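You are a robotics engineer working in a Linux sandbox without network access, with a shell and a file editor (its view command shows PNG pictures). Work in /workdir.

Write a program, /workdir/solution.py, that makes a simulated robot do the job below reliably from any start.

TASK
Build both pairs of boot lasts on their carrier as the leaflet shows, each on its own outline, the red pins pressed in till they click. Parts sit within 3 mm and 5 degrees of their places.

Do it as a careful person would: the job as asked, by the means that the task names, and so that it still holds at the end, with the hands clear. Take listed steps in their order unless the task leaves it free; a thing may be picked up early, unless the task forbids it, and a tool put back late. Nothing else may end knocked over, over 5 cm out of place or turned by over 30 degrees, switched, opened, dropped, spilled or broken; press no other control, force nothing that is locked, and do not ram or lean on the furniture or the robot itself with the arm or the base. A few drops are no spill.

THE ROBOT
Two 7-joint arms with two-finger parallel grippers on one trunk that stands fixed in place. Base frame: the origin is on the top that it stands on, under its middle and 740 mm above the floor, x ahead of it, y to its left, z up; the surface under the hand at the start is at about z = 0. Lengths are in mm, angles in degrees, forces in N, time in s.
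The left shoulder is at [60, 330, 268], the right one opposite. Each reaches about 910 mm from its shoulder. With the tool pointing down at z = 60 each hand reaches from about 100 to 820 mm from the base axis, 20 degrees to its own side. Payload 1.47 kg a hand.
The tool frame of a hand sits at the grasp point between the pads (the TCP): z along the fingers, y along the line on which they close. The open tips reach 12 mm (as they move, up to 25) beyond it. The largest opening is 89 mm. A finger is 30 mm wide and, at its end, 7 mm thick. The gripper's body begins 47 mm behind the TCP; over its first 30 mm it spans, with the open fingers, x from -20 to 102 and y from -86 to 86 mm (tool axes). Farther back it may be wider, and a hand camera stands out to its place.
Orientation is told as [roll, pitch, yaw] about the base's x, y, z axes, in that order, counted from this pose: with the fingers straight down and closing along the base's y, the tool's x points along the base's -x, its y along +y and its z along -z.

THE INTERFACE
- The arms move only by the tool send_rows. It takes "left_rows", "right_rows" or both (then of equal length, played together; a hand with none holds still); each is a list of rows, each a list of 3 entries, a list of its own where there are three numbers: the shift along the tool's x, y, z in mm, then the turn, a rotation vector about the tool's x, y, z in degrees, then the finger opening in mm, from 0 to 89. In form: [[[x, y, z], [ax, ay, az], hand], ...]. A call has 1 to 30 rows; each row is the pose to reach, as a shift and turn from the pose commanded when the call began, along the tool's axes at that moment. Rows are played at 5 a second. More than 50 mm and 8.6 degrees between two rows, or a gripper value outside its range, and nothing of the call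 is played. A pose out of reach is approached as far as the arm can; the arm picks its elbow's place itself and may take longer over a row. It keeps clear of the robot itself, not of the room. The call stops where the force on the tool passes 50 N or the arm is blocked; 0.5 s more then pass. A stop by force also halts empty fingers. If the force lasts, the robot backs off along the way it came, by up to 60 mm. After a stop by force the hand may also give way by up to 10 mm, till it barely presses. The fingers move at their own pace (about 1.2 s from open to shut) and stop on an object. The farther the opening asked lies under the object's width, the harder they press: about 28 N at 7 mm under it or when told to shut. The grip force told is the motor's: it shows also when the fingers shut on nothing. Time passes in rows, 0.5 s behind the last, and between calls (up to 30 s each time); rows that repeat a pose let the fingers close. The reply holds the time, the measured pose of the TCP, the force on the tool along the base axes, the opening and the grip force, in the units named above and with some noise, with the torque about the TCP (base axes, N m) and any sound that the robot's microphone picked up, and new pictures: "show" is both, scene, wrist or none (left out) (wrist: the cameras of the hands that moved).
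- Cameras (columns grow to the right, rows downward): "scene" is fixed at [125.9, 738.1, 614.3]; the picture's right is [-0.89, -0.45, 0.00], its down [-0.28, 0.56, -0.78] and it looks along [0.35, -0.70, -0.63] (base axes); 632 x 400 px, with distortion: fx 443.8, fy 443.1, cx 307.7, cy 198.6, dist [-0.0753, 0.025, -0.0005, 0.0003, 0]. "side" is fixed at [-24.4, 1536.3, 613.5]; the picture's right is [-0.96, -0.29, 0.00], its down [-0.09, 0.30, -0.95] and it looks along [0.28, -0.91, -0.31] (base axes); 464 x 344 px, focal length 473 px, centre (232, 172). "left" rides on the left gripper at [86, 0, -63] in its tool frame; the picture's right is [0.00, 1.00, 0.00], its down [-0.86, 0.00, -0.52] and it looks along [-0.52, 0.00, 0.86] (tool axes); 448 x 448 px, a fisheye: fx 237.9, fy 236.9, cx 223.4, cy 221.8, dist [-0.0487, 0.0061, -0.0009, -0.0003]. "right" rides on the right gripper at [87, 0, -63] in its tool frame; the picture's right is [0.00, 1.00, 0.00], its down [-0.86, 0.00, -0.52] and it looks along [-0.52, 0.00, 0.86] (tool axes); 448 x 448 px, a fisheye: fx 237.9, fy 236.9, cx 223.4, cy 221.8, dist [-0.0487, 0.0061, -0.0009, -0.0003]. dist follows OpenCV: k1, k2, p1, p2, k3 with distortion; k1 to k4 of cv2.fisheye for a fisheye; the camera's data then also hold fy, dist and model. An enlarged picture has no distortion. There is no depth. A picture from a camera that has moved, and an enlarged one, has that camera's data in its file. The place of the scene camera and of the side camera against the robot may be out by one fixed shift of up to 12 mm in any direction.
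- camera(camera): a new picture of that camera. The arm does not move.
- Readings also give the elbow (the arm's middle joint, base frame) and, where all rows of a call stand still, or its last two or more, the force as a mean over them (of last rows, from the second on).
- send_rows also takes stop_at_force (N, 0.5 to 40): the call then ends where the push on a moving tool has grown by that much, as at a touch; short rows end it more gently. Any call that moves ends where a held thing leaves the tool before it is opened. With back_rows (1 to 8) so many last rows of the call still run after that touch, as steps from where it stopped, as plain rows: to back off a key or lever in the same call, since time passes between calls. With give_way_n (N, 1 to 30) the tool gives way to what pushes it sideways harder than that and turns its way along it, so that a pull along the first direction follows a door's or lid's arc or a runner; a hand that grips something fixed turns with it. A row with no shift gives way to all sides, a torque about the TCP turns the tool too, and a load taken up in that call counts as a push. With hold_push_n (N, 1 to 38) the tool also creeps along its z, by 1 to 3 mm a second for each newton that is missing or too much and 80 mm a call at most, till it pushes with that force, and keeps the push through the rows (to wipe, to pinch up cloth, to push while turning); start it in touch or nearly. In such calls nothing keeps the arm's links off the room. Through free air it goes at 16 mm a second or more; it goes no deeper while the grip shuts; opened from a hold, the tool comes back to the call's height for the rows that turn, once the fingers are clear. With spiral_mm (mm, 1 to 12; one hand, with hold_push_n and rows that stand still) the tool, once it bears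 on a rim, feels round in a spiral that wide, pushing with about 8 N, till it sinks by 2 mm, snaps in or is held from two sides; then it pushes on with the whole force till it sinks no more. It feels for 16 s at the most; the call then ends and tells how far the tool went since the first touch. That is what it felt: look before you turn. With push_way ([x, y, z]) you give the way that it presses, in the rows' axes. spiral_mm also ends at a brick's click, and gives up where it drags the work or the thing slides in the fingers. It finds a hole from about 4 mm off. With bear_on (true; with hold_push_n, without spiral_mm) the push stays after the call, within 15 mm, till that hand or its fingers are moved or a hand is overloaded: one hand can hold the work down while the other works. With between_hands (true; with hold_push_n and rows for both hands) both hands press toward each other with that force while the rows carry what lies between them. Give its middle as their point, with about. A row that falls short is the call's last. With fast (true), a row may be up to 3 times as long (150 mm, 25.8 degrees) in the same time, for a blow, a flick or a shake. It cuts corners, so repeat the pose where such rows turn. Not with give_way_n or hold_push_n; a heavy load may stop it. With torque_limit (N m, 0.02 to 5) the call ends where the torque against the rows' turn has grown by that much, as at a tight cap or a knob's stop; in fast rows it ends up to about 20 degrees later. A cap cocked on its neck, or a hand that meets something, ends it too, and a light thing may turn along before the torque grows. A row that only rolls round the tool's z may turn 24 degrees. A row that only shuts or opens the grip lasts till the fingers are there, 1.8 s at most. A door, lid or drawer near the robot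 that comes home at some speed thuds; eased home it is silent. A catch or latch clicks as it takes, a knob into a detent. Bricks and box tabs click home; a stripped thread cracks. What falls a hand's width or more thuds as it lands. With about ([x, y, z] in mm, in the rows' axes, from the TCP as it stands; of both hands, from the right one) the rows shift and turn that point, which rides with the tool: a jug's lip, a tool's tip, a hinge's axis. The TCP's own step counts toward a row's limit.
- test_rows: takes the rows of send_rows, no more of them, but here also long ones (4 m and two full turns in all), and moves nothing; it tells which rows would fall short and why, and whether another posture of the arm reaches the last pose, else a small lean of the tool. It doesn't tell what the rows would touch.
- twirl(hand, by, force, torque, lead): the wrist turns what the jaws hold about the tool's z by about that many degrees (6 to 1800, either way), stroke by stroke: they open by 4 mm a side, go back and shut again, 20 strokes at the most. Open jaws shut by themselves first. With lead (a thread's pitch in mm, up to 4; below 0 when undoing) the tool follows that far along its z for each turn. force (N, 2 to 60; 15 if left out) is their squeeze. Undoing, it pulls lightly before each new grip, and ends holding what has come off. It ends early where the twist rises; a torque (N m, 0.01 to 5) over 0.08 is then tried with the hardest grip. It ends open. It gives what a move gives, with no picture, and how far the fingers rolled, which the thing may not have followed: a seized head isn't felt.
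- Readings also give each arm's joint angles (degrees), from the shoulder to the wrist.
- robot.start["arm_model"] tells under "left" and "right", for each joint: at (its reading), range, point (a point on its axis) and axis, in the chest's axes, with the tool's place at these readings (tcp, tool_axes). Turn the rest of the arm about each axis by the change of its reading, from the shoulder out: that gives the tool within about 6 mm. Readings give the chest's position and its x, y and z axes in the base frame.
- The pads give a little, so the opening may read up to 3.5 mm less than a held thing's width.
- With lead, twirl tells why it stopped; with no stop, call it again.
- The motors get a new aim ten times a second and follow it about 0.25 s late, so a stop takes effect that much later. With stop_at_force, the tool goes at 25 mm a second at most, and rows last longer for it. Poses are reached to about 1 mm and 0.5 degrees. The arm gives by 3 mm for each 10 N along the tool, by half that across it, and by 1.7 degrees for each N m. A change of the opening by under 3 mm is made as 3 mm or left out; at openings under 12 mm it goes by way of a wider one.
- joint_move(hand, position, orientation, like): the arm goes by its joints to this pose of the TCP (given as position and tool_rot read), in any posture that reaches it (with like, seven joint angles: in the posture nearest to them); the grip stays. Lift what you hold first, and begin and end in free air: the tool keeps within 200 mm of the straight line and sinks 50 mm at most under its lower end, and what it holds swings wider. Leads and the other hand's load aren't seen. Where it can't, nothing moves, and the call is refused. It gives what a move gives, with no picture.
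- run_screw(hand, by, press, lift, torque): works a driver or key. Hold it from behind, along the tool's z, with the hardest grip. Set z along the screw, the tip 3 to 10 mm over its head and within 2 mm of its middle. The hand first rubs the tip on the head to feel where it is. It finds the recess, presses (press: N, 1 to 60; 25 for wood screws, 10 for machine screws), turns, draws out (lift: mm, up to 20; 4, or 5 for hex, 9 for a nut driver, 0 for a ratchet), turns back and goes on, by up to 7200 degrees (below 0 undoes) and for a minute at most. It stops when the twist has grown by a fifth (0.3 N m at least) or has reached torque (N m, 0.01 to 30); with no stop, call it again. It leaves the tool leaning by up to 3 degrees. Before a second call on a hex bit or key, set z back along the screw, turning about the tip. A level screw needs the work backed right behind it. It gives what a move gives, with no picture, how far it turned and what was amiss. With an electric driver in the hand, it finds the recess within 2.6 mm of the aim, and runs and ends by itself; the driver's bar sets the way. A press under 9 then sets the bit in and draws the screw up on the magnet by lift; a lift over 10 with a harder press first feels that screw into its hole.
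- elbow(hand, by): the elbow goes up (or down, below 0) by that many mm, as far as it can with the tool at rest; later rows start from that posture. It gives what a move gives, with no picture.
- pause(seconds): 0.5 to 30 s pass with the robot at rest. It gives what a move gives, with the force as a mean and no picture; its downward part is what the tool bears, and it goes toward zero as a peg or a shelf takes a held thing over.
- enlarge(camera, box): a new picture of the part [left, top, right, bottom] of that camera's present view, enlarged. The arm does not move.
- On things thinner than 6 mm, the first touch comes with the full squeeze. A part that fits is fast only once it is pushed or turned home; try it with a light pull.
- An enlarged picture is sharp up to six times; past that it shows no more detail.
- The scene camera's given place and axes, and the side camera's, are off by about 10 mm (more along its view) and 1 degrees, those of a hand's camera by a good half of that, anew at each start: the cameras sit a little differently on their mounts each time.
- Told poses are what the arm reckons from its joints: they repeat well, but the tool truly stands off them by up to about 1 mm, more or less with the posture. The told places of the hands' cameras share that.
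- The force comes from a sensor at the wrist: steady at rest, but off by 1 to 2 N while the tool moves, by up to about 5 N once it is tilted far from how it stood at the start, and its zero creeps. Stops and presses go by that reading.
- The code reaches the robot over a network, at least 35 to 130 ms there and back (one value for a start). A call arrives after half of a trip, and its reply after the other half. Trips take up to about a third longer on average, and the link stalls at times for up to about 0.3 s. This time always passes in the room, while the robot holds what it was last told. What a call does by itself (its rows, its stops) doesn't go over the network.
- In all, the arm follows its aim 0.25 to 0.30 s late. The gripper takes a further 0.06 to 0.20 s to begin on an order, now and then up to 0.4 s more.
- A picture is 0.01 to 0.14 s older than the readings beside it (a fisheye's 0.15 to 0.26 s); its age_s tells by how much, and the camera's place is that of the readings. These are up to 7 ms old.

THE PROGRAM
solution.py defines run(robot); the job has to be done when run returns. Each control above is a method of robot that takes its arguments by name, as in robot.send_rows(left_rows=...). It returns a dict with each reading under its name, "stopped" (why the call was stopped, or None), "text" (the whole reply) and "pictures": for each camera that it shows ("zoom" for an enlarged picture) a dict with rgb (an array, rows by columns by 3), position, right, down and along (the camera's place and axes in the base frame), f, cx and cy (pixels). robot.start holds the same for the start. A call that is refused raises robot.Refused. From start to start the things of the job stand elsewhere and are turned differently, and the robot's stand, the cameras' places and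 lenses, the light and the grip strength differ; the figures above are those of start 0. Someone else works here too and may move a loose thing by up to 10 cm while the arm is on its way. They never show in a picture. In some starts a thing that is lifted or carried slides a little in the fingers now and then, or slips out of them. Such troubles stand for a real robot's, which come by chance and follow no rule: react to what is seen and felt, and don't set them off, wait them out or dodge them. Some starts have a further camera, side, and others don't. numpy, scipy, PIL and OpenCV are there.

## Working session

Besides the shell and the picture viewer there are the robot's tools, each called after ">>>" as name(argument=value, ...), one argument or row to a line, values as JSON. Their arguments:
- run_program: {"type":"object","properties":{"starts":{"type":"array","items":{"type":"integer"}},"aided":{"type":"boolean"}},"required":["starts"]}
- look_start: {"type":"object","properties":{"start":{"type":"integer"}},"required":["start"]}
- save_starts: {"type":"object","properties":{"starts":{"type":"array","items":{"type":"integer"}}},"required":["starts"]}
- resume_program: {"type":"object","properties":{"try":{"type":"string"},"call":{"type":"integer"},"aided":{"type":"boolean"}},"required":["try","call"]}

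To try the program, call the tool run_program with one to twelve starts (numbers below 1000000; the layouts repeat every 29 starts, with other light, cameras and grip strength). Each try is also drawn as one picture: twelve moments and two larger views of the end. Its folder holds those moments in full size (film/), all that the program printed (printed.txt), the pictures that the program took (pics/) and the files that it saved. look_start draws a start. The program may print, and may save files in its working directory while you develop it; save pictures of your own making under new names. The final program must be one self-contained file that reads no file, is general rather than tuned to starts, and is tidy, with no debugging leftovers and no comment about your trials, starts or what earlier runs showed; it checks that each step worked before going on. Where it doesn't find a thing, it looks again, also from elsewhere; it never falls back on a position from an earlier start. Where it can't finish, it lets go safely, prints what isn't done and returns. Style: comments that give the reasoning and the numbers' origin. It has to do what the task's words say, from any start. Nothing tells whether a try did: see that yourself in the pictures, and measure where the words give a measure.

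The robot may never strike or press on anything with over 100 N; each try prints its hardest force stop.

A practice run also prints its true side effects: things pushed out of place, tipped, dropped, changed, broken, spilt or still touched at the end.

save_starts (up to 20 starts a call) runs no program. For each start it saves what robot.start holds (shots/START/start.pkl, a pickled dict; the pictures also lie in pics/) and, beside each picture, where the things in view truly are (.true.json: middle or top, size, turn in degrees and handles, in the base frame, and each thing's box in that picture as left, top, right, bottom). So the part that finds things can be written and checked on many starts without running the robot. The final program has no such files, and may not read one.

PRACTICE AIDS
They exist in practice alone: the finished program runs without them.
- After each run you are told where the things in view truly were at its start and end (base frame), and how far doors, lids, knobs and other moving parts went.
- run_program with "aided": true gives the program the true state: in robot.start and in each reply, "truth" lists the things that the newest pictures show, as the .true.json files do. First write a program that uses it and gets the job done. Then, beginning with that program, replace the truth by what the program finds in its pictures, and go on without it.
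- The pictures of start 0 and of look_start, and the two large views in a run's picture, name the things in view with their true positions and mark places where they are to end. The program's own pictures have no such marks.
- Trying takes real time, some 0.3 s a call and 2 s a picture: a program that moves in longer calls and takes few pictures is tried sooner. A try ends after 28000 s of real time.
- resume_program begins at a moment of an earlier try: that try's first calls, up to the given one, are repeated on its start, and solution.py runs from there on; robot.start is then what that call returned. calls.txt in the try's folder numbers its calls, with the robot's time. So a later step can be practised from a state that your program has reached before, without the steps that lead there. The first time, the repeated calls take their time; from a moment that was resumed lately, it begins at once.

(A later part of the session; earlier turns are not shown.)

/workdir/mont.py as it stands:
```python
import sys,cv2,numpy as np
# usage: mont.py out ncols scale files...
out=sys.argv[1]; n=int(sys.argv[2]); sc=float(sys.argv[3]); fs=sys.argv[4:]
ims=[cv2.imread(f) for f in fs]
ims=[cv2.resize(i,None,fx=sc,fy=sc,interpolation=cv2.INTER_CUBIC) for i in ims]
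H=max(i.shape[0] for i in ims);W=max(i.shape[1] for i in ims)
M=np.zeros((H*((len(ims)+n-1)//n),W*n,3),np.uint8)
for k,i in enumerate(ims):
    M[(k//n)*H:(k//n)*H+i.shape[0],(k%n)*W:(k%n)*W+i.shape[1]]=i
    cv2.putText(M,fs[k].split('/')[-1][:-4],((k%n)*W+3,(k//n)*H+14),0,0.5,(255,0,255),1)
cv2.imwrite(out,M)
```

```bash
cd /workdir && sed -n '252,470p' runs/015_start3/log.txt | grep -v " J " | cut -c1-200
```

```text
230  403.8 ===== ('instep block', 0) yellow instep block 1
230  403.8 grasp 0.54 left [400.2 214.8 -24.3]r[-0.2  0.3 -5. ] tool [423.5 213.   38.6]r[179.8   0.3  -5. ] hold [-23.  -0.  63.]r[-180.    0.    0.] 40.73
235  414.0    fit yellow instep block 0.98 [ 0.1  0.5 -0.4]r[ 0.3 -0.1  0. ]
237  419.9    fit yellow instep block 0.95 [ 0.   0.3 -0.2]r[ 0.  -0.3 -0.1]
238  421.9 gripped 40.73 41.20
240  425.1    fit yellow instep block 0.95 [-0.   0.1  0.2]r[-0.1 -0.   0.2]
240  425.1 hold [-23.1  -0.2 -62.9]r[-0.2 -0.2  0.4] 41.20
241  425.1    fit yellow heel piece 0.98 [0.  0.7 0.4]r[-0.1  0.   0.3]
243  427.2    fit yellow instep block 0.93 [ 0.   0.1 -0.1]r[ 0.  -0.1 -0. ]
243  427.2 hold [-23.1  -0.1 -63. ]r[-0.1 -0.3  0.4] 41.20
244  431.3 in [ 1.1 -0.  36.7]r[-0.  -0.1 -0.2] F [ 0.1  0.2 -0.3] 41.20
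245  431.3    fit yellow instep block 0.92 [ 0.   0.1 -0.1]r[ 0.1 -0.1 -0. ]
245  431.3 hold [-23.  -0. -63.]r[-0.  -0.3  0.3] 41.20
246  435.4 home [ 0.  -0.   2.7]r[ 0.2 -0.   0.2] F [ 0.1  0.2 -0.4] 41.20
249  439.2    fit yellow instep block 0.98 [-0.2 -0.9  1. ]r[-0.4 -0.2  0.3]
249  439.2 settle 0.98 [-0.2 -0.9  1. ]r[-0.4 -0.2  0.3] 0
249  439.2 ===== ('instep block', 1) yellow instep block 1
249  439.2 grasp 0.73 right [ 330.  -359.6  -25.1]r[ -0.2   0.1 -11.2] tool [ 352.7 -363.8   37.9]r[179.8   0.1 -11.2] hold [-23.  -0.  63.]r[-180.    0.    0.] 40.73
252  445.7    fit yellow instep block 0.99 [0.3 2.  0.1]r[ 0.3  0.1 -0.7]
254  451.6    fit yellow instep block 0.97 [ 0.1  0.  -0.2]r[-0.4 -0.2  0.3]
255  453.7 gripped 40.73 40.80
257  458.4    fit yellow instep block 0.87 [ 0.1 -0.5  0.1]r[ 0.2 -0.  -0.6]
257  458.4 hold [-23.1  -0.3 -63.1]r[-0.3 -0.2 -0.5] 40.80
258  458.4    fit yellow heel piece 0.97 [0.4 0.3 0.8]r[-0.4 -0.   0. ]
260  460.6    fit yellow instep block 0.94 [ 0.1  0.1 -0.2]r[ 0.1 -0.2 -0.1]
260  460.6 hold [-23.   -0.2 -63.3]r[-0.2 -0.4 -0.6] 40.80
261  464.6 in [ 0.5 -0.1 37. ]r[-0.   0.3  0.4] F [0.4 0.3 0.1] 40.80
262  464.6    fit yellow instep block 0.90 [ 0. -0. -0.]r[-0. -0.  0.]
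262  464.6 hold [-23.   -0.2 -63.3]r[-0.2 -0.5 -0.5] 40.80
263  470.7    STOP stopped in row 27 (right hand): the force on the tool changed by as much as was asked; the
263  470.7 home [-0.6  0.   1.3]r[-0.   0.  -0.2] F [0.9 0.3 1. ] 40.80
266  474.3    fit yellow instep block 0.99 [-0.6  0.1  1.1]r[ 0.1  0.2 -0.3]
266  474.3 settle 0.99 [-0.6  0.1  1.1]r[ 0.1  0.2 -0.3] 0
266  474.3 ===== ('instep block', 2) blue instep block 1
266  474.3 grasp 0.53 right [ 347.4 -254.3  -25.5]r[  0.3  -0.4 -12.4] tool [ 369.4 -259.4   37.6]r[-179.7   -0.4  -12.4] hold [-23.  -0.  63.]r[-180.    0.    0.] 43.76
268  477.5    fit blue instep block 0.96 [0.5 1.6 0.2]r[-0.1  0.5 -0.5]
270  483.4    fit blue instep block 0.91 [-0.1  0.1  0.3]r[-0.2  0.   0.1]
271  485.4 gripped 43.76 44.00
273  489.8    fit blue instep block 0.83 [ 0.1 -0.4  0. ]r[-0.  -0.1 -0.3]
273  489.8 hold [-23.1  -0.5 -62.9]r[-0.1  0.1  0. ] 44.00
274  489.8    fit blue heel piece 0.93 [-0.4  0.6  0.5]r[0.5 0.1 0.6]
276  492.0    fit blue instep block 0.74 [ 0.1  0.1 -0.1]r[ 0.  -0.2 -0. ]
277  492.0    fit blue instep block 0.26 [-8.6  2.  -1.3]r[0.5 9.9 0.1]
277  492.0    fit blue instep block 0.34 [ 1.9  0.  -8. ]r[-0.4 -8.  -0.2]
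277  492.0    fit blue instep block 0.40 [24.9  1.7  0.8]r[  1.8 -24.7  -0.6]
277  492.0    fit blue instep block 0.82 [19.6  0.1  3.5]r[  0.1 -15.3  -0.1]
277  492.0 hold [-22.9  -0.4 -63. ]r[-0.1 -0.2 -0. ] 44.00
278  497.7 in [ 1.1  0.4 36.6]r[ 0.2 -0.2  0.1] F [0.6 0.1 0.2] 44.00
279  497.7    fit blue instep block 0.78 [-0.  -0.1  0. ]r[-0.1  0.1  0.1]
279  497.7 hold [-22.9  -0.5 -63. ]r[-0.2 -0.1  0. ] 44.00
280  504.0    STOP stopped in row 28 (right hand): the force on the tool changed by as much as was asked; the
280  504.0 home [-0.2  0.9  1.1]r[-0.1  0.   0. ] F [0.5 0.4 0.9] 44.00
283  507.6    fit blue instep block 0.95 [-0.4  0.6  1.2]r[ 0.1 -0.1  0. ]
283  507.6 settle 0.95 [-0.4  0.6  1.2]r[ 0.1 -0.1  0. ] 0
283  507.6 ===== ('instep block', 3) blue instep block 1
283  507.6 grasp 0.55 left [415.3 320.7 -25.2]r[-0.  -0.1 -7.1] tool [438.  317.9  30.9]r[180.   -0.1  -7.1] hold [-23.  -0.  56.]r[-180.    0.    0.] 48.10
288  517.3    fit blue instep block 0.97 [0.5 0.5 0.3]r[-0.   0.1  0.1]
290  523.4    fit blue instep block 0.89 [ 0.4 -0.4 -0. ]r[-0.2 -0.   0.1]
291  525.5 gripped 48.10 47.20
292  527.1    STOP stopped in row 6 (left hand): the held thing left the tool; the commanded pose is now the 
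292  527.1 SETBACK blue instep block the part slipped out of the fingers
292  527.1 ===== ('instep block', 3) blue instep block 2
296  531.6    fit carrier 0.97 [-1.7  1.6  0.4]r[ 0.  -0.   0.6]
297  531.6 spot blue 0 [450.7 313.6  35. ] ('blue instep block', 1.0) [422.6 316.6 -25.6]r[  0.2  -0.3 -10.7]
297  531.6 grasp 0.45 left [422.6 316.6 -25.6]r[  0.2  -0.3 -10.7] tool [444.9 312.2  30.5]r[-179.8   -0.3  -10.7] hold [-23.  -0.  56.]r[-180.    0.    0.] 48.10
299  534.9    fit blue instep block 0.95 [-0.2  0.3  0.7]r[-0.3  0.4  0.2]
301  541.0    fit blue instep block 0.91 [ 0.1 -0.5 -0.1]r[-0.1 -0.  -0. ]
302  543.1 gripped 48.10 48.00
304  545.3    fit blue instep block 0.86 [0.3 0.5 0. ]r[ 0.4 -0.2  0. ]
304  545.3 hold [-23.6   0.5 -55.5]r[ 0.4  0.  -0. ] 48.00
304  545.3 lay 7.69 [188.  -13.4  32.9]r[ 179.6  -24.8 -120. ] part [187.1 -15.1 -27.4]r[   0.   -24.8 -120. ]
307  558.9    STOP stopped in row 3 (left hand): the force on the tool changed by as much as was asked; the c
307  558.9 laid [-2.1 -0.3  4.9]r[ 0.1 -0.2  0.1]
309  562.7 ===== ('instep block', 3) blue instep block 3
314  572.0    fit carrier 1.00 [-0.7 -3.3 -0. ]r[-0.   0.   0.1]
315  572.0 spot blue 0 [205.3 -11.8  35. ] ('blue instep block', 1.0) [198.3   4.7 -29.4]r[  -0.2    0.1 -120.6]
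315  572.0 grasp 0.68 right [198.3   4.7 -29.4]r[  -0.2    0.1 -120.6] tool [186.8 -15.3  26.6]r[ 179.8    0.1 -120.6] hold [-23.  -0.  56.]r[-180.    0.    0.] 48.10
319  585.9    fit blue instep block 0.94 [ 0.  -0.1 -0.4]r[ 0.3  0.3 -0.6]
321  592.1    fit blue instep block 0.90 [ 0.3 -0.3 -0.2]r[-0.1 -0.3  0.1]
322  594.2 gripped 48.10 47.20
325  604.7    fit blue instep block 0.78 [ 0.2  0.4 -0.1]r[ 0.1 -0.   0.4]
325  604.7 hold [-22.2  -0.7 -56.6]r[-0.1 -0.4  0.5] 47.20
326  604.7    fit blue heel piece 0.97 [-0.7 -2.7 -0.6]r[-0.1  0.1 -0.7]
328  606.9    fit blue instep block 0.78 [ 0.   0.1 -0. ]r[ 0.1 -0.  -0.1]
328  606.9 hold [-22.2  -0.6 -56.7]r[ 0.  -0.4  0.5] 47.20
329  611.0 in [ 1.   0.8 36.8]r[-0.1  0.1  0.2] F [ 0.  -0.4  0.3] 47.20
330  611.0    fit blue instep block 0.80 [ 0.  -0.1 -0. ]r[-0.1 -0.1  0.1]
330  611.0 hold [-22.1  -0.7 -56.7]r[-0.1 -0.5  0.5] 47.20
331  617.0    STOP stopped in row 27 (right hand): the force on the tool changed by as much as was asked; the
331  617.0 home [0.5 0.2 0.7]r[ 0.  -0.3 -0.2] F [ 0.1 -0.5  1.2] 47.20
334  620.6    fit blue instep block 0.88 [-0.3 -0.5  0.7]r[-0.   0.4 -0.6]
334  620.6 settle 0.90 [-0.3 -0.5  0.8]r[-0.1  0.5 -0.7] 0
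334  620.6 ===== ('pin', 0) red pin 1
340  628.4    fit carrier 0.97 [1.1 2.8 0. ]r[-0.   0.  -0.6]
341  628.4 spot red 0 [ 398.7 -317.    35. ] ('red pin', 0.821256038647343) [ 402.7 -317.4    1.4]r[-0.3  0.   2. ]
342  628.4 spot red 0 [ 307.7 -300.9   35. ] ('red pin', 0.9033816425120773) [ 312.4 -301.7    1.9]r[0.2 1.7 5.6]
348  637.1    fit carrier 1.00 [ 0.2 -0.4  0.3]r[ 0.   0.  -0.1]
353  646.3    fit carrier 1.00 [2.3 0.4 0.2]r[-0.   0.   0.1]
353  646.3 grasp 0.38 right [ 405.2 -317.3    5. ]r[0. 0. 0.] tool [ 413.2 -317.3   65. ]r[180.   0.   0.] hold [-8. -0. 60.]r[-180.    0.    0.] 13.79
355  651.3    fit red pin 1.00 [-0.7 -0.2 -1. ]r[-0.1  0.2  0. ]
357  656.2    fit red pin 1.00 [-0.4  0.2 -0.3]r[0.1 0.2 0. ]
358  658.3 gripped 13.79 14.00
360  663.2    fit red pin 1.00 [0.2 0.  0.1]r[ 1.2 -0.2  0.7]
360  663.2 hold [ -7.7   0.7 -60.4]r[1.3 0.1 0.5] 14.00
361  663.2    fit yellow instep block 0.99 [-1.2  2.  -0.5]r[ 0.2  0.4 -0.4]
363  665.8    fit red pin 0.99 [-0.1 -0.  -0.2]r[-0.1 -0.2  0.7]
363  665.8 hold [ -7.8   0.7 -60.6]r[ 1.2 -0.1  1.2] 14.00
364  669.9 in [-0.2 -0.1 25.2]r[-0.2  0.3  0.1] F [-0.3 -0.   0.6] 14.00
365  669.9    fit red pin 0.96 [ 0.3 -0.1  0.3]r[ 0.  -0.2  0.7]
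365  669.9 hold [ -7.4   0.7 -60.4]r[ 1.2 -0.3  1.8] 14.00
366  672.1 home [0.8 0.6 6.7]r[ 0.2 -0.3  0.3] F [ 0.2 -1.2  6.4] 14.00
369  676.0    fit red pin 1.00 [ 0.3 -0.3  6.8]r[-0.9  0.7  0.1]
369  676.0 settle 1.00 [ 0.3 -0.3  6.8]r[-0.9  0.7  0.1] 0
372  685.0    STOP stopped in row 23 (right hand): the force on the tool changed by as much as was asked; the
372  685.0 pressed 22 6.07 [-0.3 -0.7  1.5] 0
373  690.8 pressed 40 4.67 [-5.4 -8.7 32.9] 0
376  693.6    fit red pin 1.00 [0.5 0.3 5.2]r[-0.7  0.1  0.1]
376  693.6 settle 1.00 [0.5 0.3 5.2]r[-0.7  0.1  0.1] 0
379  703.4    STOP stopped in row 23 (right hand): the force on the tool changed by as much as was asked; the
379  703.4 pressed 22 4.87 [-0.6 -0.7  2.1] 0
380  709.0    TEXT heard: snap
380  709.0 pressed 40 0.57 [-4.3 -4.9 26.5] 0
383  711.8    fit red pin 0.99 [2.4 0.9 0.7]r[-0.5 -1.3  0.1]
383  711.8 settle 0.99 [2.4 0.9 0.7]r[-0.5 -1.3  0.1] 0
383  711.8 ===== ('pin', 1) red pin 1
383  711.8 grasp 0.46 right [ 316.8 -301.9    5. ]r[0. 0. 0.] tool [ 324.8 -301.9   65. ]r[180.   0.   0.] hold [-8. -0. 60.]r[-180.    0.    0.] 13.79
385  715.9    fit red pin 1.00 [-1.3 -1.1 -1.2]r[-0.1  0.4  0. ]
387  720.6    fit red pin 1.00 [-0.4  0.4 -0.1]r[0.1 0.2 0. ]
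388  722.7 gripped 13.79 14.00
390  727.0    fit red pin 1.00 [0.4 0.  0.1]r[ 1.2 -0.3  0.7]
390  727.0 hold [ -8.5   0.8 -59.9]r[1.4 0.  0.5] 14.00
391  727.0    fit yellow instep block 1.00 [-0.6  1.  -0.6]r[-0.3  0.   0.2]
393  729.6    fit red pin 0.94 [ 0.1 -0.1 -0. ]r[-0.1 -0.2  0.7]
393  729.6 hold [ -8.4   0.7 -59.9]r[ 1.3 -0.2  1.2] 14.00
394  733.6 in [ 0.2 -0.3 24.8]r[-0.1  0.1 -0. ] F [-0.3  0.1  0.6] 14.00
395  733.6    fit red pin 0.97 [-0.3 -0.   0.2]r[0.  0.8 0.7]
395  733.6 hold [ -8.7   0.7 -59.8]r[1.3 0.6 1.9] 14.00
396  735.9 home [0.2 0.8 7.1]r[-0.1  0.2  0.2] F [-0.9 -1.   6.4] 14.00
400  740.7    fit red pin 1.00 [-0.4  0.   7.6]r[-1.3  1.3  0.1]
400  740.7 settle 1.00 [-0.4  0.   7.6]r[-1.3  1.3  0.1] 0
403  749.9    STOP stopped in row 21 (right hand): the force on the tool changed by as much as was asked; the
403  749.9 pressed 22 6.47 [-0.1 -0.5  1.8] 0
404  755.5    STOP stopped in row 25 (right hand): the force on the tool changed by as much as was asked; the
404  755.5 pressed 40 5.37 [-0.9 -0.8  2.8] 0
407  758.0    fit red pin 1.00 [-0.   0.2  5.2]r[-3.5  2.3  0. ]
407  758.0 settle 1.00 [-0.   0.2  5.2]r[-3.5  2.3  0. ] 0
410  767.2    STOP stopped in row 20 (right hand): the force on the tool changed by as much as was asked; the
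410  767.2 pressed 22 5.57 [-0.1 -0.7  1.7] 0
411  772.6    STOP stopped in row 24 (right hand): the force on the tool changed by as much as was asked; the
411  772.6 pressed 40 4.67 [ 0.2 -0.8  2. ] 0
414  775.2    fit red pin 0.99 [0.3 1.  5.5]r[-2.8  2.   0.1]
414  775.2 settle 1.00 [0.3 1.  5.6]r[-2.8  2.1  0.1] 0
417  784.4    STOP stopped in row 20 (right hand): the force on the tool changed by as much as was asked; the
417  784.4 pressed 22 5.07 [-0.9 -0.6  2.2] 0
418  790.0    STOP stopped in row 25 (right hand): the force on the tool changed by as much as was asked; the
418  790.0 pressed 40 4.47 [-0.3 -0.9  2.3] 0
421  792.6    fit red pin 1.00 [0.5 1.4 4.6]r[-3.2  2.4  0. ]
421  792.6 settle 1.00 [0.5 1.4 4.6]r[-3.2  2.4  0. ] 0
424  801.9    STOP stopped in row 20 (right hand): the force on the tool changed by as much as was asked; the
424  801.9 pressed 22 4.67 [-0.5 -0.4  1.5] 0
425  807.0    STOP stopped in row 23 (right hand): the force on the tool passed its limit at 56 N (the readin
425  807.0    TEXT heard: snap
425  807.0    TEXT stops so far: 1, the hardest at 56 N
425  807.0 pressed 40 0.57 [-1.2 -1.5  3.4] 0
426  808.6    TEXT stops so far: 1, the hardest at 56 N
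426  808.6 SETBACK red pin the part is not home
426  808.6 ===== ('pin', 1) red pin 2
427  811.2    TEXT stops so far: 1, the hardest at 56 N
429  813.0    TEXT stops so far: 1, the hardest at 56 N
430  813.0    fit carrier 0.97 [-3.9 -1.5  0.1]r[-0. -0. -0.]
431  813.0 spot red 0 [391.8  27.   35. ] None None
432  813.0 spot red 0 [711.8  55.1  35. ] None None
433  813.0 spot red 0 [728.3  77.7  35. ] None None
433  813.0 spot red 1 [391.8  27.   35. ] ('red pin', 0.7777777777777778) [416.7  23.3  28.5]r[  3.2  -1.2 162.6]
434  818.6    TEXT stops so far: 1, the hardest at 56 N
436  820.5    TEXT stops so far: 1, the hardest at 56 N
437  821.9    TEXT stops so far: 1, the hardest at 56 N
438  822.9    TEXT stops so far: 1, the hardest at 56 N
439  822.9    fit carrier 1.00 [ 0.3 -1.3  0.9]r[ 0.  -0.  -0.1]
440  822.9 spot red 0 [421.8  -4.4  35. ] None None
441  822.9 spot red 0 [742.3  38.1  35. ] None None
441  822.9 spot red 1 [421.8  -4.4  35. ] ('red pin', 0.8164251207729468) [423.   -2.6  49.5]r[  6.5 -51.2 -86.6]
442  830.2    TEXT stops so far: 1, the hardest at 56 N
443  832.6    TEXT stops so far: 1, the hardest at 56 N
445  834.4    TEXT stops so far: 1, the hardest at 56 N
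446  834.4    fit carrier 1.00 [ 1.2  1.9 -0.4]r[-0.   0.   0.1]
447  834.4 spot red 0 [423.6  50.8  35. ] None None
447  834.4 spot red 1 [423.6  50.8  35. ] ('red pin', 0.855072463768116) [416.9  21.9  32.5]r[ 1.7 -0.8 78. ]
447  834.4 grasp 0.41 right [416.9  21.9  32.5]r[ 1.7 -0.8 78. ] tool [426.4  19.   92.2]r[-179.2    1.7  -12. ] hold [-8. -0. 60.]r[-180.    0.    0.] 13.79
448  840.3    TEXT stops so far: 1, the hardest at 56 N
449  840.3    fit red pin 0.87 [ 0.4  2.1 -2.3]r[-1.5  0.3 -0.1]
450  844.4    TEXT stops so far: 1, the hardest at 56 N
451  844.4    fit red pin 0.86 [-0.4 -0.6 -1.4]r[-1.2  0.1 -0. ]
452  846.7    TEXT stops so far: 1, the hardest at 56 N
452  846.7 gripped 13.79 14.00
```

```bash
cd /workdir && sed -n '366,374p' runs/015_start3/calls.txt | cut -c1-150; cat > dev/p1.py <<'E'
import numpy as np
def run(robot):
    def go(tag,rows,**k):
        try: r=robot.send_rows(right_rows=rows,**k)
        except robot.Refused as e: print(tag,'REFUSED',e); return
        print(tag,r['time_s'],r['right_position'],r['right_tool_rot'],r['right_wrist_force'],r['right_wrist_torque'],r.get('heard'),r['stopped'])
        for line in r['text'].split('\n'):
            if not line.startswith(('left_','right_','chest','time_s','stopped in','left joints allow','right joints allow','every row')): print('   TEXT',line[:300])
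        return r
    Z=[0,0,0]
    print(robot.start['right_position'])
    go('shut',[[Z,Z,0]]*4)
    go('down',[[[0,0,z],Z,0] for z in [5,10,15,20,22,24,25,26,27,28,29,30,31,32,33]],stop_at_force=3)
    for f in (10,20,28,33,38):
        r=go(f'push{f}',[[Z,Z,0]]*8,hold_push_n=f,give_way_n=1.5)
        if r is None: r=go(f'push{f}',[[Z,Z,0]]*8,hold_push_n=f)
        if r.get('heard'): break
    go('up',[[[0,0,-30],Z,0]])
E
cp dev/p1.py solution.py
```

```text
366 672.1 s send_rows
367 674.1 s send_rows
368 676.0 s send_rows
369 676.0 s enlarge
370 677.9 s send_rows
371 679.9 s send_rows
372 685.0 s send_rows
373 690.8 s send_rows
374 692.4 s send_rows
```

>>> resume_program(
  try="015_start3",
  call=369,
)

```text
start 3: the program ran to its end; ended at 688 s after 6 calls; force stops 0; side effects: none; picture: runs/016_start3/film.png
truly, at the start (base frame, mm): last carrier middle [400.0, -17.0, 14.0], turned -97.0 degrees; yellow heel piece middle [533.0, 302.0, 42.0], turned -5.0 degrees; yellow left forepart middle [239.0, -239.0, 25.0], turned -6.0 degrees; yellow instep block middle [418.0, 214.0, 27.0], turned -5.0 degrees; yellow heel piece middle [464.0, -273.0, 42.0], turned -11.0 degrees; yellow right forepart middle [309.0, 338.0, 25.0], turned -10.0 degrees; yellow instep block middle [347.0, -363.0, 27.0], turned -11.0 degrees; blue heel piece middle [514.0, 199.0, 42.0], turned -7.0 degrees; blue left forepart middle [230.0, -347.0, 26.0], turned -8.0 degrees; blue instep block middle [433.0, 319.0, 27.0], turned -7.0 degrees; blue heel piece middle [444.0, -376.0, 42.0], turned -12.0 degrees; blue right forepart middle [300.0, 233.0, 26.0], turned -11.0 degrees; blue instep block middle [364.0, -258.0, 27.0], turned -12.0 degrees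; red lock pin middle [385.0, 273.0, 28.0], turned 82.0 degrees; red lock pin middle [474.0, 260.0, 28.0], turned 82.0 degrees; red lock pin middle [315.0, -305.0, 28.0], turned 81.0 degrees
truly, at the end (base frame, mm): last carrier middle [400.0, -17.0, 14.0], turned -97.0 degrees; yellow heel piece middle [372.0, 107.0, 49.0], turned -7.0 degrees; yellow left forepart middle [443.0, 98.0, 32.0], turned -7.0 degrees; yellow instep block middle [417.0, 102.0, 64.0], turned -8.0 degrees; yellow heel piece middle [363.0, 28.0, 49.0], turned -7.0 degrees; yellow right forepart middle [432.0, 20.0, 32.0], turned -7.0 degrees; yellow instep block middle [406.0, 22.0, 64.0], turned -7.0 degrees; blue heel piece middle [340.0, -131.0, 49.0], turned -7.0 degrees; blue left forepart middle [430.0, -63.0, 34.0], turned -7.0 degrees; blue instep block middle [386.0, -137.0, 64.0], turned -7.0 degrees; blue heel piece middle [350.0, -51.0, 49.0], turned -7.0 degrees; blue right forepart middle [419.0, -138.0, 34.0], turned -7.0 degrees; blue instep block middle [397.0, -57.0, 64.0], turned -7.0 degrees; red lock pin middle [385.0, 273.0, 28.0], turned 82.0 degrees; red lock pin middle [474.0, 260.0, 28.0], turned 82.0 degrees; red lock pin middle [316.0, -303.0, 28.0], turned 80.0 degrees
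[431.9, 100.2, 131.5]
shut 678.0 [431.9, 100.2, 131.4] [0.3, 0.2, 173.8] [-0.1, 0.0, 0.7] [0.0, -0.02, -0.01] None None
down 680.8 [431.9, 100.0, 106.1] [0.4, 0.2, 173.8] [-0.1, -0.2, 1.3] [0.02, -0.04, 0.0] None stopped in row 11 (right hand): the force on the tool changed by as much as was asked; the commanded pose now lies on the row's line, as far along as the tool got
push10 683.0 [432.8, 101.9, 105.5] [0.1, 0.0, 173.3] [-0.6, -0.6, 9.3] [-0.03, 0.05, 0.0] None None
push20 685.1 [433.6, 101.1, 103.7] [0.3, -0.7, 173.4] [-0.7, -1.9, 19.5] [-0.03, 0.14, 0.0] None None
push28 687.4 [434.0, 100.3, 98.9] [0.6, -1.7, 173.9] [0.4, -0.6, 26.7] [-0.06, 0.12, -0.03] snap None
   TEXT heard: snap
up 688.1 [429.5, 95.4, 109.8] [1.8, -2.4, 173.8] [-0.2, -0.1, 0.6] [0.02, -0.04, -0.01] None None
```

```bash
cd /workdir && sed -i 's/for f in (10,20,28,33,38)/for f in (15,28,38,38)/; s/    go(.up.,.*/    go("ease",[[Z,Z,0]]*8,hold_push_n=1,give_way_n=1.5); go("up",[[[0,0,-30],Z,0]])/' dev/p1.py && cp dev/p1.py solution.py
```

```text
(no output)
```

>>> resume_program(
  try="015_start3",
  call=400,
)

```text
start 3: the program ran to its end; ended at 753 s after 6 calls; force stops 1, the hardest at 50 N; side effects: none; picture: runs/017_start3/film.png
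truly, at the start (base frame, mm): last carrier middle [400.0, -17.0, 14.0], turned -97.0 degrees; yellow heel piece middle [533.0, 302.0, 42.0], turned -5.0 degrees; yellow left forepart middle [239.0, -239.0, 25.0], turned -6.0 degrees; yellow instep block middle [418.0, 214.0, 27.0], turned -5.0 degrees; yellow heel piece middle [464.0, -273.0, 42.0], turned -11.0 degrees; yellow right forepart middle [309.0, 338.0, 25.0], turned -10.0 degrees; yellow instep block middle [347.0, -363.0, 27.0], turned -11.0 degrees; blue heel piece middle [514.0, 199.0, 42.0], turned -7.0 degrees; blue left forepart middle [230.0, -347.0, 26.0], turned -8.0 degrees; blue instep block middle [433.0, 319.0, 27.0], turned -7.0 degrees; blue heel piece middle [444.0, -376.0, 42.0], turned -12.0 degrees; blue right forepart middle [300.0, 233.0, 26.0], turned -11.0 degrees; blue instep block middle [364.0, -258.0, 27.0], turned -12.0 degrees; red lock pin middle [385.0, 273.0, 28.0], turned 82.0 degrees; red lock pin middle [474.0, 260.0, 28.0], turned 82.0 degrees; red lock pin middle [315.0, -305.0, 28.0], turned 81.0 degrees
truly, at the end (base frame, mm): last carrier middle [400.0, -17.0, 14.0], turned -97.0 degrees; yellow heel piece middle [372.0, 108.0, 49.0], turned -6.0 degrees; yellow left forepart middle [444.0, 99.0, 32.0], turned -6.0 degrees; yellow instep block middle [418.0, 104.0, 64.0], turned -5.0 degrees; yellow heel piece middle [363.0, 28.0, 49.0], turned -7.0 degrees; yellow right forepart middle [433.0, 20.0, 32.0], turned -7.0 degrees; yellow instep block middle [407.0, 23.0, 64.0], turned -7.0 degrees; blue heel piece middle [340.0, -131.0, 49.0], turned -7.0 degrees; blue left forepart middle [430.0, -63.0, 34.0], turned -7.0 degrees; blue instep block middle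 [386.0, -137.0, 64.0], turned -7.0 degrees; blue heel piece middle [350.0, -51.0, 49.0], turned -7.0 degrees; blue right forepart middle [419.0, -138.0, 34.0], turned -7.0 degrees; blue instep block middle [397.0, -57.0, 64.0], turned -7.0 degrees; red lock pin middle [385.0, 273.0, 28.0], turned 82.0 degrees; red lock pin middle [474.0, 260.0, 28.0], turned 82.0 degrees; red lock pin middle [416.0, 21.0, 52.0], turned 72.0 degrees
[423.2, 19.9, 135.2]
shut 742.8 [423.2, 19.9, 135.2] [0.0, 0.1, 172.8] [-0.3, 0.2, 0.4] [-0.03, -0.04, -0.01] None None
down 745.9 [423.3, 20.1, 106.5] [0.0, 0.1, 172.9] [-0.2, 0.1, 1.2] [-0.03, -0.01, 0.0] None stopped in row 13 (right hand): the force on the tool changed by as much as was asked; the commanded pose now lies on the row's line, as far along as the tool got
push15 748.1 [424.5, 21.6, 105.0] [-0.2, -0.4, 172.9] [-1.3, -1.1, 15.3] [-0.1, 0.12, 0.01] None None
push28 749.9 [424.5, 19.5, 99.4] [0.6, -1.6, 172.8] [-0.3, 0.1, 0.6] [-0.01, -0.05, -0.01] snap stopped in row 7 (right hand): the force on the tool passed its limit at 50 N (the readings are from after the stop); the commanded pose is now the measured one
   TEXT heard: snap
   TEXT stops so far: 1, the hardest at 50 N
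ease 752.1 [424.5, 19.6, 99.3] [0.6, -1.5, 172.9] [-0.9, -0.4, 3.1] [-0.03, -0.03, -0.01] None None
   TEXT stops so far: 1, the hardest at 50 N
up 752.9 [424.9, 19.6, 128.1] [0.5, -1.5, 172.9] [0.0, 0.3, 0.1] [-0.04, -0.01, 0.0] None None
   TEXT stops so far: 1, the hardest at 50 N
```

```bash
cd /workdir && ls runs/015_start0/ | grep "o23[4-8]\|o256\|o300\|o304" ; python3 mont.py /tmp/m.png 3 0.8 $(ls runs/015_start0/o238*0.90* runs/015_start0/o256*0.88* runs/015_start0/o300* runs/015_start3/o365* runs/015_start3/o369* runs/015_start3/o383*)
```

```text
o234_114_inst_0.87.jpg
o238_115_inst_0.48.jpg
o238_116_inst_0.90.jpg
o256_121_inst_0.35.jpg
o256_122_inst_0.48.jpg
o256_123_inst_0.88.jpg
o300_147_heel_0.47.jpg
o304_150_heel_0.19.jpg
```

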